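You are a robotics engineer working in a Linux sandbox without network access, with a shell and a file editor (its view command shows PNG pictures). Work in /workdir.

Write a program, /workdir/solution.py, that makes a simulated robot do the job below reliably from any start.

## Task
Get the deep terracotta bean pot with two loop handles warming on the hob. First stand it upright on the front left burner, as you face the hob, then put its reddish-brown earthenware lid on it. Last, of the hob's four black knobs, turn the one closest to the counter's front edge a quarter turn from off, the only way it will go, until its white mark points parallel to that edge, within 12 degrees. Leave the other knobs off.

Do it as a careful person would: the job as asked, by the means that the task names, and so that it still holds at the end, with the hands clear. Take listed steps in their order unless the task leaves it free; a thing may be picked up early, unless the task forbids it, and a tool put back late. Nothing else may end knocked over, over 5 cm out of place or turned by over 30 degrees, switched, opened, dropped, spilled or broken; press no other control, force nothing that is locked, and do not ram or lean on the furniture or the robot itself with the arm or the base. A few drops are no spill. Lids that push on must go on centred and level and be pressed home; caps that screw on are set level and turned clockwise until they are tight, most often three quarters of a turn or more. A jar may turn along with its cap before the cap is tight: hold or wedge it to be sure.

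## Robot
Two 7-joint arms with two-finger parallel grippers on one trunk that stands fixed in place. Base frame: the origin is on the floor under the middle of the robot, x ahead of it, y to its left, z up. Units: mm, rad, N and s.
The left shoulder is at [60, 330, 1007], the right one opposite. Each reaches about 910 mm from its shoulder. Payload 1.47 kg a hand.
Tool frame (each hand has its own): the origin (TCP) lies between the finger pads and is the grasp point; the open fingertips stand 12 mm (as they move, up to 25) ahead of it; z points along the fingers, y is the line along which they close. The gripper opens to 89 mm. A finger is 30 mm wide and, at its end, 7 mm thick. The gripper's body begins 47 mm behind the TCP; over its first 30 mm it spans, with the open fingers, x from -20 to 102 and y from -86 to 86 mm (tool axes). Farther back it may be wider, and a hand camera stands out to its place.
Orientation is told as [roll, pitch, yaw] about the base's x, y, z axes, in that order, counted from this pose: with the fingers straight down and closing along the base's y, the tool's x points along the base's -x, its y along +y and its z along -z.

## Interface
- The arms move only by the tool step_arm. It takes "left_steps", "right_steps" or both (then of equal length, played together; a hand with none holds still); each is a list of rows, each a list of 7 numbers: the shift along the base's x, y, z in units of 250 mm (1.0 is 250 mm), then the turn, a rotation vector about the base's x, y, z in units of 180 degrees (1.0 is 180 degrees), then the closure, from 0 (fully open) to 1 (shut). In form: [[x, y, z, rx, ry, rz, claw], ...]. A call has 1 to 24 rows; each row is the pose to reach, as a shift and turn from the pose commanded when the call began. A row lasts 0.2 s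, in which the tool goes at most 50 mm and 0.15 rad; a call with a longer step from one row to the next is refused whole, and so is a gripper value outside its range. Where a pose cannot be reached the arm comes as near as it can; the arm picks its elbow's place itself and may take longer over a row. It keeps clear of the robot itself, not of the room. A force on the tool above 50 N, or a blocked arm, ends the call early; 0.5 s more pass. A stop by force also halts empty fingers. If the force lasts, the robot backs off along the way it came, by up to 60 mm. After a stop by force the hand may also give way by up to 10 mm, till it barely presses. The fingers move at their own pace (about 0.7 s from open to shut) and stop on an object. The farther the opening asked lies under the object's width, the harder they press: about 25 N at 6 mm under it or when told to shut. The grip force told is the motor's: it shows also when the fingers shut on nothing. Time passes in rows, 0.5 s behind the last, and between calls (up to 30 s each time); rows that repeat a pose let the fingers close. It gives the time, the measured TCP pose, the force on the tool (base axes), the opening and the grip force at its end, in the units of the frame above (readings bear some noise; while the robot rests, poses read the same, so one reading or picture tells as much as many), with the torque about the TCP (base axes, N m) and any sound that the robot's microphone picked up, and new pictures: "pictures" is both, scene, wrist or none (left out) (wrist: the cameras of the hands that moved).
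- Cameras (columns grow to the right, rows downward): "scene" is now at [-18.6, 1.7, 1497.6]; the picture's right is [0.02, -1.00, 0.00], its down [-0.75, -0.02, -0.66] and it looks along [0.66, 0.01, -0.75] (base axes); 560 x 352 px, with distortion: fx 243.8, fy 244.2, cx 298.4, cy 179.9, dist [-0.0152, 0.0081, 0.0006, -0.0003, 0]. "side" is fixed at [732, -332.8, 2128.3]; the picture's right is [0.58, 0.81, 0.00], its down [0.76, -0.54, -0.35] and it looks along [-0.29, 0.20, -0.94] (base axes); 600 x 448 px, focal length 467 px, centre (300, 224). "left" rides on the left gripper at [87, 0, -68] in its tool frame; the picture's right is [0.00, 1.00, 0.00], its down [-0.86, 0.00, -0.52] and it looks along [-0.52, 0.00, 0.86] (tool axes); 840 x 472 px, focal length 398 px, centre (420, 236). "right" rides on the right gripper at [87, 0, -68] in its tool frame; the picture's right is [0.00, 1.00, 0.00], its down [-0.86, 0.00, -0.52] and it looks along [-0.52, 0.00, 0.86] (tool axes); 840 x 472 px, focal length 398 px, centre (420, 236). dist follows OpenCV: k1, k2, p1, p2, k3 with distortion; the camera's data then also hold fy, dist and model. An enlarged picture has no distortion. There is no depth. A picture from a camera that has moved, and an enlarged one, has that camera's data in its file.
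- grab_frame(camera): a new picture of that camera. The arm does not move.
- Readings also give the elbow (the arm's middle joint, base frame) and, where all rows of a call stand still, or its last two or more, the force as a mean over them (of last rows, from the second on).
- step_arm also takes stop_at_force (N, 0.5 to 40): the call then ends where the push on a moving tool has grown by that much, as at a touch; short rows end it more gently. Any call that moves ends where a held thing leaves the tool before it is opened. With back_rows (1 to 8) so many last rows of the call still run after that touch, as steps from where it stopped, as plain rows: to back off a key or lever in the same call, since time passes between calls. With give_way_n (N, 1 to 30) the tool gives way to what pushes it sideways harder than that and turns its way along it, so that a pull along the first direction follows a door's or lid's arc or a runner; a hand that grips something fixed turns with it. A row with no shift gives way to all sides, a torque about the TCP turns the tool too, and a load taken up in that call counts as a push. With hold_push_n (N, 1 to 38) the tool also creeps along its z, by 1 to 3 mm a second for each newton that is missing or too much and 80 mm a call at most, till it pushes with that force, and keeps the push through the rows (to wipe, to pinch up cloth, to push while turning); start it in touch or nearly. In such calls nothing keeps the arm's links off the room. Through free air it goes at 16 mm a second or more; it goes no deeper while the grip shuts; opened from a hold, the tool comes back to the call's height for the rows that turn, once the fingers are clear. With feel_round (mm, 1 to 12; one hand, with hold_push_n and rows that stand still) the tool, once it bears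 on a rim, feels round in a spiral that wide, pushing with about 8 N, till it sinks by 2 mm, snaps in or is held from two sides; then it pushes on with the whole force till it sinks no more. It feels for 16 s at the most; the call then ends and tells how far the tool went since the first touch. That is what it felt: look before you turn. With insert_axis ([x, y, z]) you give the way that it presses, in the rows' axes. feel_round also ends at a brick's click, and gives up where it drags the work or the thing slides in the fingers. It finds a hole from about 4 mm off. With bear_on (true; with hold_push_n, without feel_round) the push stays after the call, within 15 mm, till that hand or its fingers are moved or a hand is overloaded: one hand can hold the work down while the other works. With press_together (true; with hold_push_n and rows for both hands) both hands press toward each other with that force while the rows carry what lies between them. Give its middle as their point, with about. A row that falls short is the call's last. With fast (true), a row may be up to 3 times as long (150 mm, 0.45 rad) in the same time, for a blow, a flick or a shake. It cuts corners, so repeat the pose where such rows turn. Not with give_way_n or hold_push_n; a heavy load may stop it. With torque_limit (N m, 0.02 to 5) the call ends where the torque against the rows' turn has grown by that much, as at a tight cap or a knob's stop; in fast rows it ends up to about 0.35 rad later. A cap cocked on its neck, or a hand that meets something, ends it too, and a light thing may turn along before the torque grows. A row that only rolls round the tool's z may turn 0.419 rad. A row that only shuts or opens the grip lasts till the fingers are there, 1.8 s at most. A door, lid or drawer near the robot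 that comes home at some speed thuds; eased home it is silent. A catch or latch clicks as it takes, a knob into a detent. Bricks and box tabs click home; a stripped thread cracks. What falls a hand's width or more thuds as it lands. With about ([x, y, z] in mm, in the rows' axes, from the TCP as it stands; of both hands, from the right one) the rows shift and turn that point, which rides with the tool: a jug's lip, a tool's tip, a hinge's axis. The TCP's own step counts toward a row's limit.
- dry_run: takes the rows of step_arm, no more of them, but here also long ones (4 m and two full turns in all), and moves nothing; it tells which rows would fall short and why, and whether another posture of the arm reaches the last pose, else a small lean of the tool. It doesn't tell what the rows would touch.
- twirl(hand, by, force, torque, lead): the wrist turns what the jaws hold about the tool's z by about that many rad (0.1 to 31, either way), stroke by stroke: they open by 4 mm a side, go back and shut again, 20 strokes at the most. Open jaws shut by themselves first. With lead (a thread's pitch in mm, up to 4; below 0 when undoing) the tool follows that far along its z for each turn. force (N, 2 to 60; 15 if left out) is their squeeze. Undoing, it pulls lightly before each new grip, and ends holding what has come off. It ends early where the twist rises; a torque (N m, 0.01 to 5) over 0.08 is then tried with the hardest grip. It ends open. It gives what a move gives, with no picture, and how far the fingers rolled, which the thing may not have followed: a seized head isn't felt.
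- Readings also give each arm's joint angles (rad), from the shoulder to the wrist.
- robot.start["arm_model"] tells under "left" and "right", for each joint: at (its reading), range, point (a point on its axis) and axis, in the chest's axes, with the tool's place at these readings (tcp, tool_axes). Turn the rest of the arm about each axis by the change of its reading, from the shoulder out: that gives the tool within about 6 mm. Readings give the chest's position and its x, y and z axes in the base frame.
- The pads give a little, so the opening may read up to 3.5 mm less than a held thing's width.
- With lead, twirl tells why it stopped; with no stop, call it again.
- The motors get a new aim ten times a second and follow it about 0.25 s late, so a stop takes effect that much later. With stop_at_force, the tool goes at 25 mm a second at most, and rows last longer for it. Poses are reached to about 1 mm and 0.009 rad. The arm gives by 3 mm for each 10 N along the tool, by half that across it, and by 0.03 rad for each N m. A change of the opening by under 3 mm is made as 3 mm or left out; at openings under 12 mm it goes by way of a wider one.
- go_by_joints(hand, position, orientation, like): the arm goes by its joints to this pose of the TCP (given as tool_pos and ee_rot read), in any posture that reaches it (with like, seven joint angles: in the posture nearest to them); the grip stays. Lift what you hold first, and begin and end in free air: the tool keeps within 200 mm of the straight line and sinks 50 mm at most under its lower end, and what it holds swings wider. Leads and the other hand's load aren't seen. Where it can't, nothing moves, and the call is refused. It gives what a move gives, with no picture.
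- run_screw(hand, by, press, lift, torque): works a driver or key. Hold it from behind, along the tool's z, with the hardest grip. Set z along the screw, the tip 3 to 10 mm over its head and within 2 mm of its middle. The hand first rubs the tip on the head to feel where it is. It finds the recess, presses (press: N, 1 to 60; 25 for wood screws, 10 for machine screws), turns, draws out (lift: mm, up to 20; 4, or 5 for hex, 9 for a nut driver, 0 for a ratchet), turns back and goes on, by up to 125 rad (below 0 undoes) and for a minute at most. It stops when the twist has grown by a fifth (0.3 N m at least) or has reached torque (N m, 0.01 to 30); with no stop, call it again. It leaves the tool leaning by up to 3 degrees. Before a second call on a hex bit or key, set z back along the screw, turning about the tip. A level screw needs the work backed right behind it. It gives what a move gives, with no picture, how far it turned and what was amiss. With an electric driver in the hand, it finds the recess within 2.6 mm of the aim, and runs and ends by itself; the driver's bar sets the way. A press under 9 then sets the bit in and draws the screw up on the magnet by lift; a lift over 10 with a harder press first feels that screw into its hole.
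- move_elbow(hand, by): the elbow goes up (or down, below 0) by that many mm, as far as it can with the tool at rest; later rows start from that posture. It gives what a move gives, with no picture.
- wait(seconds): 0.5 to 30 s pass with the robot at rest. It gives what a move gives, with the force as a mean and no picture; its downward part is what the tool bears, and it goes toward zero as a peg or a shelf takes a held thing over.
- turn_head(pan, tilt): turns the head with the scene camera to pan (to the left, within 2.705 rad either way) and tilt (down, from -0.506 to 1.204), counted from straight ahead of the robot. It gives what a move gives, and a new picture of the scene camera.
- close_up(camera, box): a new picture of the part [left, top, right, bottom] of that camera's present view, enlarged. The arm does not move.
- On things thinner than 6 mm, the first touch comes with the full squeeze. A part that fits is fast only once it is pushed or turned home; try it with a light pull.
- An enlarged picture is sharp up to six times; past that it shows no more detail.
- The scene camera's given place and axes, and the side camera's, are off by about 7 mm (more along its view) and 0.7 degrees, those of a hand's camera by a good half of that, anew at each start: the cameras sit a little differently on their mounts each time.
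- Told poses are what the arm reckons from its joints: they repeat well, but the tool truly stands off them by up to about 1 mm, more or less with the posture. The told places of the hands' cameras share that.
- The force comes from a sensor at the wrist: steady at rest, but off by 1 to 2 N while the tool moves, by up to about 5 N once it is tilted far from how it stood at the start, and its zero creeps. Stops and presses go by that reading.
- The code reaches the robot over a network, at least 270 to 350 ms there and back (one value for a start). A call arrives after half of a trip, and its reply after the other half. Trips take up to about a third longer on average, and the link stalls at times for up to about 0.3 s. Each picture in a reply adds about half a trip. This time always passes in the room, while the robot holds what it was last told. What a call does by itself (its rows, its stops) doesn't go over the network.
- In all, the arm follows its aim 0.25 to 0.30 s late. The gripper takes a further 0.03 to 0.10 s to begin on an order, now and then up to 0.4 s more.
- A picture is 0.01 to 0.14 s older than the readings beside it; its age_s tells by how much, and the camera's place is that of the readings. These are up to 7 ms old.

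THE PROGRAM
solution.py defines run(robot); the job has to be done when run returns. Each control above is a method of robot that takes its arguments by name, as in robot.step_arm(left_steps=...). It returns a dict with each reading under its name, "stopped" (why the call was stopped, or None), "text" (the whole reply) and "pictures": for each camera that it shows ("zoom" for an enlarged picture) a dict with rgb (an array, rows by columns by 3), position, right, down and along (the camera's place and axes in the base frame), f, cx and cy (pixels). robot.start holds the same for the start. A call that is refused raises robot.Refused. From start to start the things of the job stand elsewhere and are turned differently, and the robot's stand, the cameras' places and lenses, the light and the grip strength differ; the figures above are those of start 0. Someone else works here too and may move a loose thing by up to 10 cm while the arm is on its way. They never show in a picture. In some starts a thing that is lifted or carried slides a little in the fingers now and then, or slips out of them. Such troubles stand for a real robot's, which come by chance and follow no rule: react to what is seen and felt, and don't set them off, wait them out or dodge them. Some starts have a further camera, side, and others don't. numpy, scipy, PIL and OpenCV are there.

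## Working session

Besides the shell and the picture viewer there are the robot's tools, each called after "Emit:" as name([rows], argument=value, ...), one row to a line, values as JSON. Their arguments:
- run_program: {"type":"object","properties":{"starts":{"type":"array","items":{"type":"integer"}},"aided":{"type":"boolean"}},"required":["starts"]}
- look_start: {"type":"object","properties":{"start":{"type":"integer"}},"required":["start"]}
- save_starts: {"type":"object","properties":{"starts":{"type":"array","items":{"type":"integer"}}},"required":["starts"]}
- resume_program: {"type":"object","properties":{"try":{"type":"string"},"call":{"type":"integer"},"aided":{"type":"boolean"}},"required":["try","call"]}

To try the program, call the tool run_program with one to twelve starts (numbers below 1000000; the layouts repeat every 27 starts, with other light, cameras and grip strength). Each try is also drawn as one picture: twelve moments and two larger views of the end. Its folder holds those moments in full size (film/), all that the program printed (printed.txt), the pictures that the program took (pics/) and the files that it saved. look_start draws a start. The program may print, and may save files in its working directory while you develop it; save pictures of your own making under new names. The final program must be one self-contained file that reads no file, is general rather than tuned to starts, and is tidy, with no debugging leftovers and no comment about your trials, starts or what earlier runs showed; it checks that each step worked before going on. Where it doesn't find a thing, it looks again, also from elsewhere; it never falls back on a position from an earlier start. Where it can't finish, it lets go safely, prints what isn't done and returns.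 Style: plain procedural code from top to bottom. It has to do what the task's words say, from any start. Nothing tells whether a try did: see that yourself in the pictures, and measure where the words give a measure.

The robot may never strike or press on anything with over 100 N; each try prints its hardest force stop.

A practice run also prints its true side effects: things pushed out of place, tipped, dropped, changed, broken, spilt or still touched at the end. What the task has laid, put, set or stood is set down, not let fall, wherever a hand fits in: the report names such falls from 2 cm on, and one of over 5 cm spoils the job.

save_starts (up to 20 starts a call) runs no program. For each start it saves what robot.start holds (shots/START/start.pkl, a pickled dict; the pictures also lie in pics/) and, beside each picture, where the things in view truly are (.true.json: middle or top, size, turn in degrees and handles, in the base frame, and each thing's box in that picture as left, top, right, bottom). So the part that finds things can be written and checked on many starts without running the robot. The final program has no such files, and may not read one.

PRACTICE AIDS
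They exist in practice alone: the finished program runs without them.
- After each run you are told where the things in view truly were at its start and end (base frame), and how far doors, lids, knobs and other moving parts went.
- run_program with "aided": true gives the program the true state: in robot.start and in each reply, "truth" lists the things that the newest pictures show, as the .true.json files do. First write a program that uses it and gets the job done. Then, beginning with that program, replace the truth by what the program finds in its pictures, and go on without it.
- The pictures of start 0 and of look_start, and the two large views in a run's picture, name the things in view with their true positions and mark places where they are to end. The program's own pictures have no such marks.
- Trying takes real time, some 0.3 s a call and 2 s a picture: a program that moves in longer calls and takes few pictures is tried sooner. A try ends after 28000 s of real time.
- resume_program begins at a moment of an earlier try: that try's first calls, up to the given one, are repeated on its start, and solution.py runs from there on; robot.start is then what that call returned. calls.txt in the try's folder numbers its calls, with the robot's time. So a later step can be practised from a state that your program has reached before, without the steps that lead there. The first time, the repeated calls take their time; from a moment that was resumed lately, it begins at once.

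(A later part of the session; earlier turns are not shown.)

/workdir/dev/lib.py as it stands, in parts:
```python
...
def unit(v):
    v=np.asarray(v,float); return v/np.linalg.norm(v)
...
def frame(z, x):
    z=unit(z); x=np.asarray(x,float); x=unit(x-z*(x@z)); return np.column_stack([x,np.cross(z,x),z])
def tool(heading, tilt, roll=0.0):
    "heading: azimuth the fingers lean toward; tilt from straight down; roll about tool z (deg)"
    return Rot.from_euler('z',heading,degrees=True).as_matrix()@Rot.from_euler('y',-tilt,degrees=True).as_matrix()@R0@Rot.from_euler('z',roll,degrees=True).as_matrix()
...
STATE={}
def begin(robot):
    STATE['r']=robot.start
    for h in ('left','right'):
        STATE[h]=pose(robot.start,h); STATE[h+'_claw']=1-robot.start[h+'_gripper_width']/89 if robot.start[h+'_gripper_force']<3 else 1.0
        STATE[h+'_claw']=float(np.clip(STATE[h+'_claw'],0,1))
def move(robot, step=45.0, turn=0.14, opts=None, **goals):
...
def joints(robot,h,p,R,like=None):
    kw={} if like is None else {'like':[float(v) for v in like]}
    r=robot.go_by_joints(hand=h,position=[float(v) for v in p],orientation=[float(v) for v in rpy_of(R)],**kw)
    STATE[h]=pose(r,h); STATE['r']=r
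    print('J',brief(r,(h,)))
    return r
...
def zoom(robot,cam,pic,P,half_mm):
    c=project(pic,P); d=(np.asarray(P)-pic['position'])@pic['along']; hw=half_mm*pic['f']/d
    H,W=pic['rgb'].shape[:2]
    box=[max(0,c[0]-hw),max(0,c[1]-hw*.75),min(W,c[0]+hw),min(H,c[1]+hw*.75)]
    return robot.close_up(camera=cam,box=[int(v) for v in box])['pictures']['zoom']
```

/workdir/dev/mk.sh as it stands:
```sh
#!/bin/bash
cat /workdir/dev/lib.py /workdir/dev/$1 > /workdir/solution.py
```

View /workdir/view/m.png

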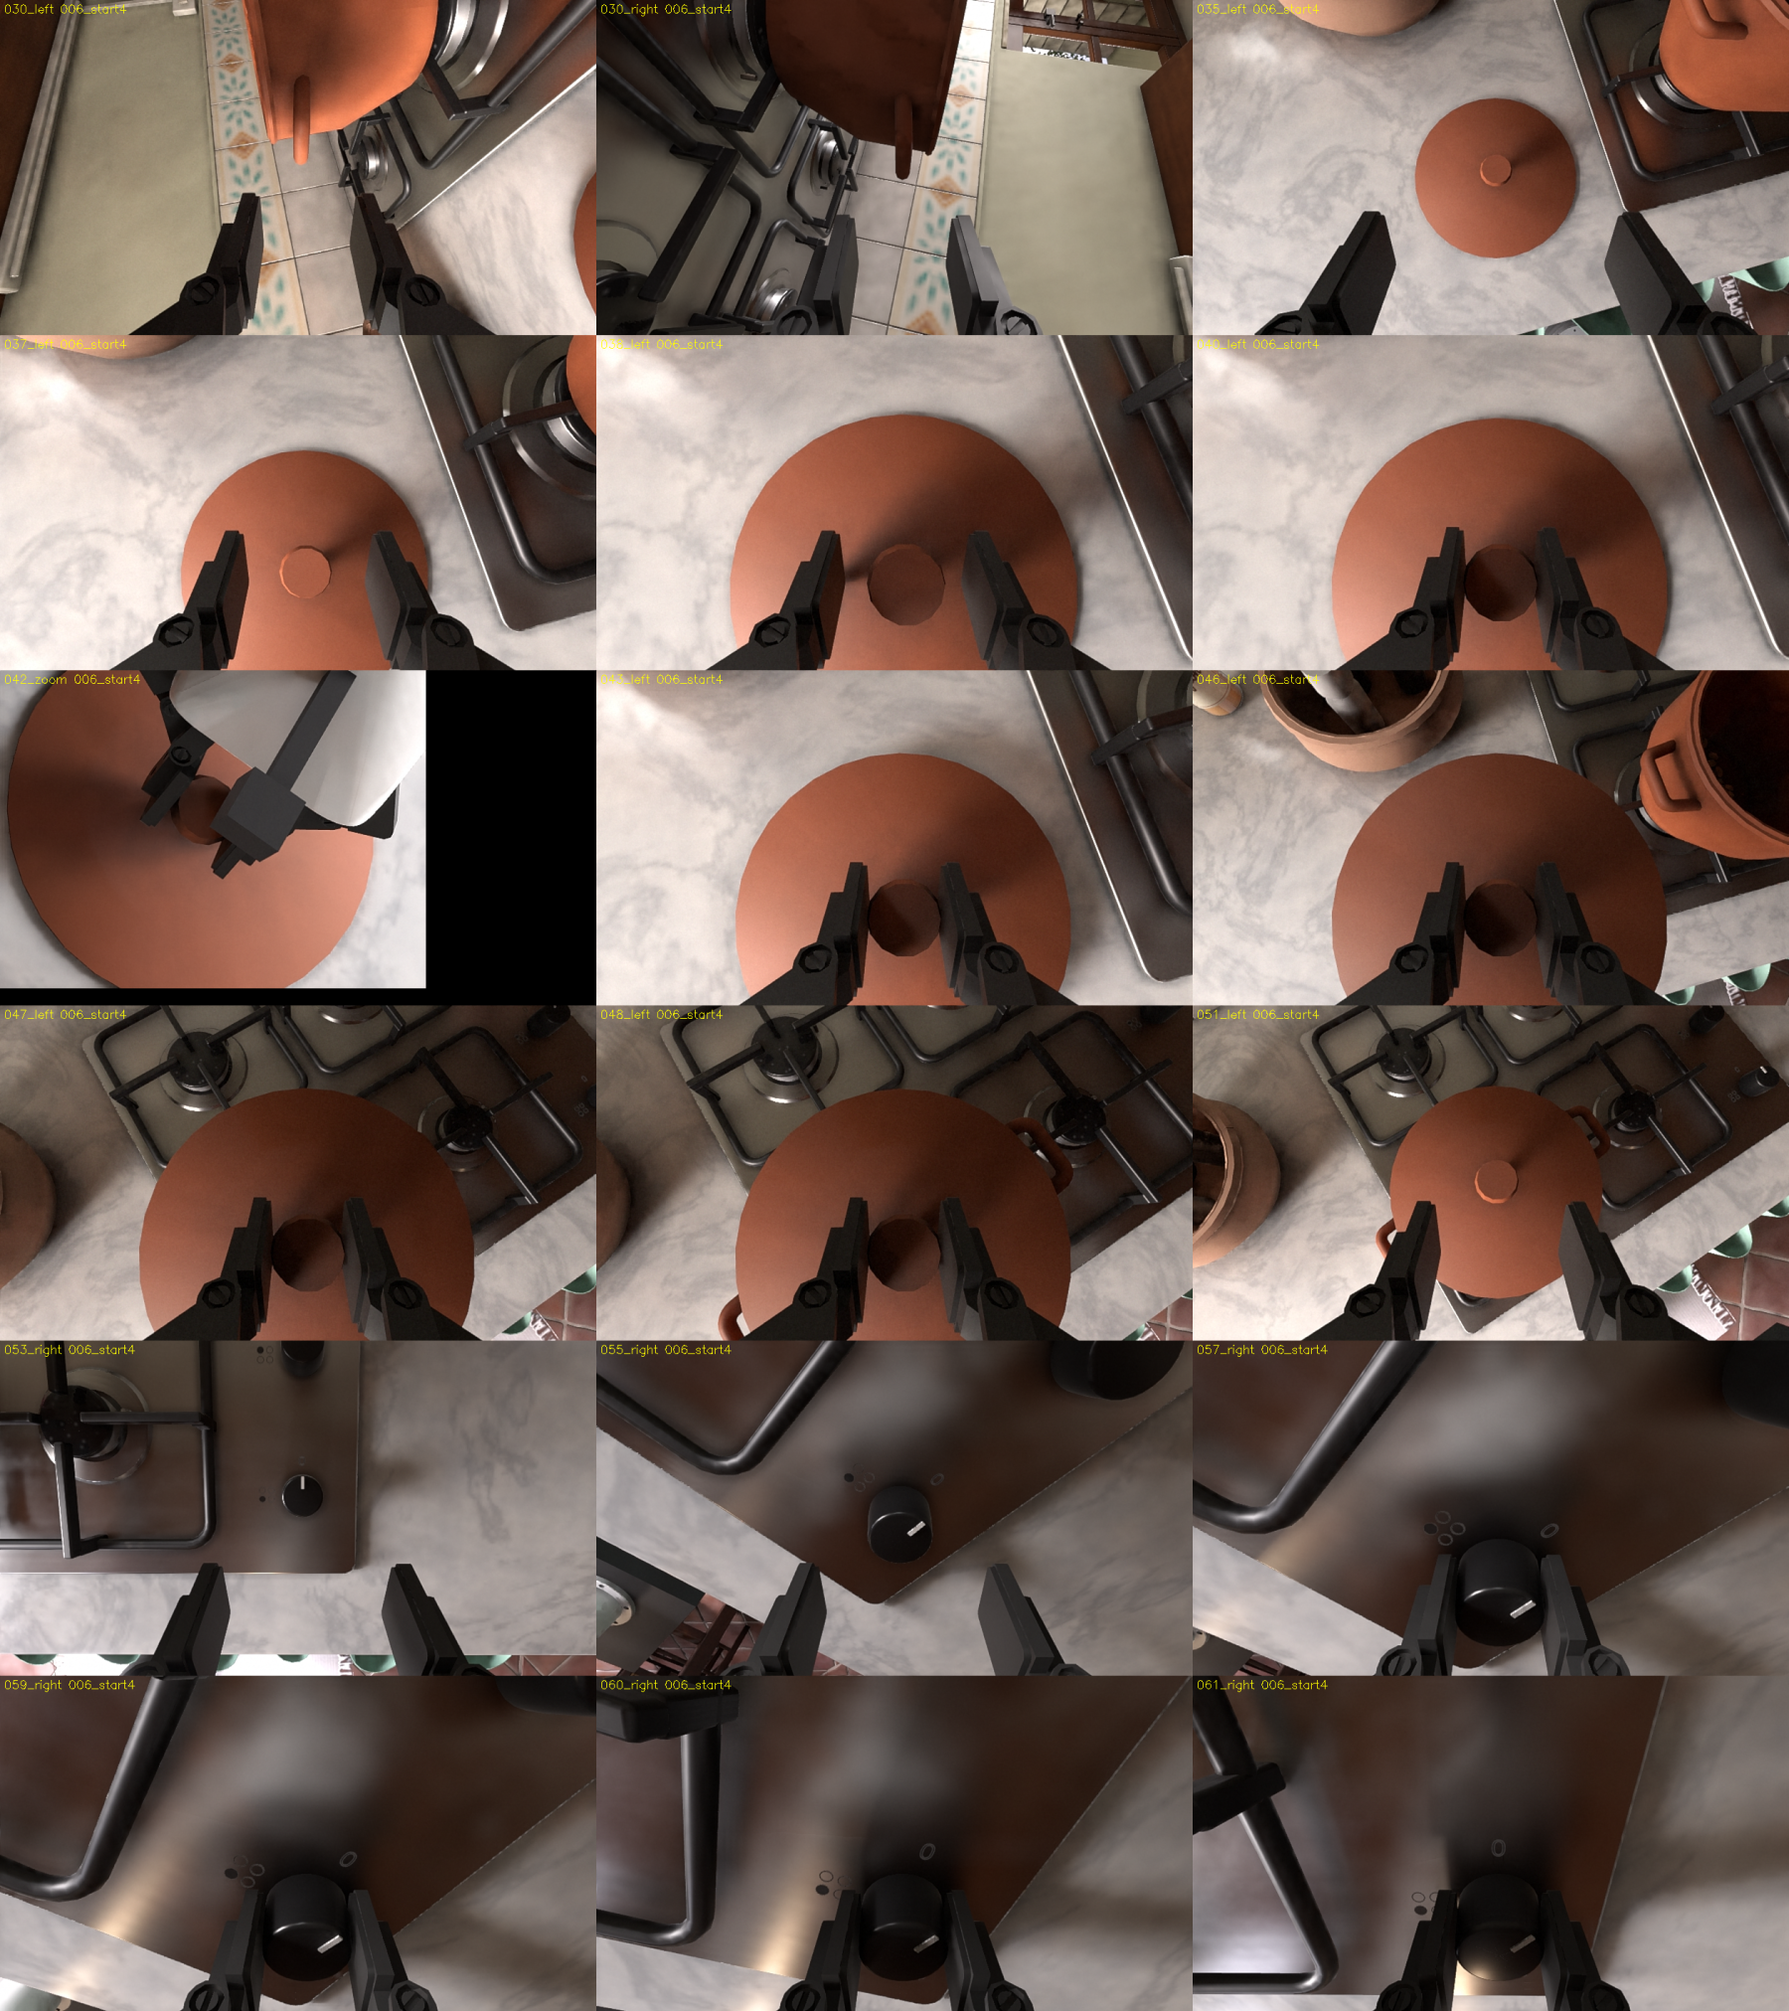

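```bash
cd /workdir; cat > dev/e5.py <<'E'
UP=np.array([0,0,1.])
LOOK=[0,-0.5,0,1.8,0,1.3,0]; SIDEWAYS=[0.1,-0.2,0,2.1,2.0,0.9,2.3]
SH={'left':np.array([60,330,1007.]),'right':np.array([60,-330,1007.])}
def head(h,p): return np.degrees(np.arctan2(p[1]-SH[h][1],p[0]-SH[h][0]))
def handle_pose(top,yaw,s):
    a,b=np.radians(12),np.radians(58)
    v=np.array([np.cos(yaw),np.sin(yaw),0]); u=s*np.cross(UP,v)
    w=-(np.cos(a)*u+np.sin(a)*UP)
    z=np.cos(b)*v+np.sin(b)*w; x=-np.sin(b)*v+np.cos(b)*w
    return top+112.5*u+2*v-16*UP-16*z, frame(z,x)
KNOWN={}; KEEP=[]
def note(r,tag):
    for t in r.get('truth',[]):
        if t['name']=='lid' and t['size'][0]<100: continue
        if t['name'] in('lid','bean pot','hob front left ring','hob front left knob'):
            KNOWN[t['name']]=t
    KEEP.append((tag,r))
    print('@',tag,'t=%.0f'%r['time_s'],*[(n[:3],KNOWN[n]['centre'],KNOWN[n]['yaw'],KNOWN[n]['tilt']) for n in('bean pot','lid')],'w',r['left_gripper_width'],r['right_gripper_width'],'Fz',r['left_contact_force'][2],r['right_contact_force'][2],r.get('heard',''),r['stopped'] or '')
def mv(robot,tag=None,may=False,**k):
    if tag: k.setdefault('opts',{}).setdefault('pictures','wrist')
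    r=move(robot,**k)
    if tag: note(r,tag)
    if (r['stopped'] and not may) or 'short' in r['text']: print('@ FAIL',r['text'][:300],r['stopped']); note(robot.grab_frame(camera='scene'),'fail'); note(robot.wait(seconds=2),'fail'); note(robot.grab_frame(camera='scene'),'fail2'); raise RuntimeError
    return r
def run(robot):
    g=robot.grab_frame
    def grab(camera):
        r=g(camera=camera); return {**STATE['r'],**r}
    class W: 
        def __getattr__(s,n): return grab if n=='grab_frame' else getattr(robot,n)
    try: body(W())
    except RuntimeError: pass
    pickle.dump(KEEP,open('keep.pkl','wb'))
def body(robot):
    begin(robot); note(robot.start,'start')
    pot=lambda:(np.array(KNOWN['bean pot']['centre'])+[0,0,60],np.radians(KNOWN['bean pot']['yaw']+90))
    goal=np.array(KNOWN['hob front left ring']['top'])+[0,0,120]; knob=goal+[-60,-415,-134]
    joints(robot,'left',[470,470,1270],tool(10,45,180),LOOK)
    joints(robot,'right',[470,-620,1270],tool(-25,45,180),LOOK)
    r=robot.turn_head(pan=0,tilt=0.68); note(r,'head')
    note({**r,'pictures':{'zoom':zoom(robot,'scene',r['pictures']['scene'],goal+[80,-50,-100],520)}},'headzoom')
    note(robot.grab_frame('left'),'parkL'); note(robot.grab_frame('right'),'parkR')
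    top,yaw=pot()
    mv(robot,'look',left=(goal+[-70,40,100],tool(head('left',goal),45,180)),right=(top+[-110,-40,140],tool(head('right',top),45,180)))
    top,yaw=pot()
    mv(robot,left=([470,top[1]+330,1270],tool(0,45,180)),right=([470,top[1]-230,1270],tool(0,45,180)))
    G={h:handle_pose(top,yaw,s) for h,s in (('left',1),('right',-1))}
    for h,s in (('left',1),('right',-1)):
        p,R=G[h]
        joints(robot,h,p-130*R[:,2]+110*UP,R,SIDEWAYS)
    for tag,back in (('far',110),('pre',50),('at',0)):
        top,yaw=pot(); G={h:handle_pose(top,yaw,s) for h,s in (('left',1),('right',-1))}
        mv(robot,tag,**{h:(p-back*R[:,2],R,0.55) for h,(p,R) in G.items()},opts=dict(stop_at_force=6))
    r=mv(robot,'shut',**{h:(p,R,1.0) for h,(p,R) in G.items()})
    if min(r['left_gripper_width'],r['right_gripper_width'])<3: return
    mv(robot,'up',**{h:(p+13*UP,R) for h,(p,R) in G.items()},step=4)
    d=goal-top
    mv(robot,'half',**{h:(p+13*UP+d/2,R) for h,(p,R) in G.items()},step=15)
    mv(robot,'there',**{h:(p+13*UP+d,R) for h,(p,R) in G.items()},step=15)
    mv(robot,**{h:(p+d,R) for h,(p,R) in G.items()},step=2)
    mv(robot,**{h:(p+d,R,0.55) for h,(p,R) in G.items()})
    mv(robot,'off',**{h:(p+d-70*R[:,2],R) for h,(p,R) in G.items()},step=20)
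    mv(robot,**{h:(p+d-130*R[:,2]+110*UP,R,0) for h,(p,R) in G.items()})
    joints(robot,'right',[470,-620,1270],tool(-25,45,180),LOOK)
    joints(robot,'left',[470,400,1270],tool(10,45,180),LOOK)
    note(robot.grab_frame('scene'),'head2')
    top,yaw=pot(); R2=tool(head('left',top),38,180)
    mv(robot,'potlook',left=(top+[0,0,110]-60*unit(R2[:,2]*[1,1,0]),R2))
    lid=lambda:np.array(KNOWN['lid']['centre'])-[0,0,21]
    R=tool(head('left',lid()),38,180); z=R[:,2]; f=unit(z*[1,1,0])
    mv(robot,'lidfar',left=(lid()+[0,0,250]-60*f,R))
    grip=lambda:lid()+[0,0,45]-4*f
    mv(robot,'lidmid',left=(grip()+100*UP-25*f,R,0.4))
    mv(robot,'lidnear',left=(grip()+40*UP,R,0.4))
    L=lid(); p=grip()
    mv(robot,'lidat',left=(p,R),opts=dict(stop_at_force=3))
    mv(robot,'lidshut',left=(p,R,1.0))
    mv(robot,'lidlift',left=(p+20*UP,R),step=5)
    mv(robot,'lidup',left=(p+195*UP,R),step=25)
    p2=top+R2@R.T@(p-L)
    mv(robot,'over',left=(p2+27*UP,R2),step=25)
    mv(robot,'down',may=True,left=(p2-10*UP,R2),step=3,opts=dict(stop_at_force=4))
    p3=STATE['left'][0]
    mv(robot,left=(p3,R2,0.4))
    mv(robot,left=(p3+40*UP,R2),step=15)
    mv(robot,'done',left=(top+[0,0,130]-50*unit(R2[:,2]*[1,1,0]),R2,0))
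    mv(robot,left=([470,400,1270],tool(10,45,180)))
    mv(robot,'knobfar',right=(knob+[-40,0,130],tool(0,25,180),0))
    mv(robot,'knobnear',right=(knob+[-5,0,50],tool(0,10,180),0.25))
    R=tool(45,0,180); p=knob+[0,0,4]
    mv(robot,right=(knob+[0,0,50],R))
    mv(robot,right=(p,R),opts=dict(stop_at_force=5))
    mv(robot,right=(p,R,1.0))
    mv(robot,'turned',may=True,right=(p,tool(-45,0,180)),turn=0.07,opts=dict(torque_limit=0.5))
    R=STATE['right'][1]
    mv(robot,right=(p,R,0.25))
    mv(robot,right=(p+50*UP,R),step=15)
    mv(robot,'knobend',right=(knob+[-40,0,130],tool(0,25,180),0))
    mv(robot,right=([470,-620,1270],tool(-25,45,180)))
    note(robot.grab_frame('scene'),'head3')
E
dev/mk.sh e5.py
```

```text
(no output)
```

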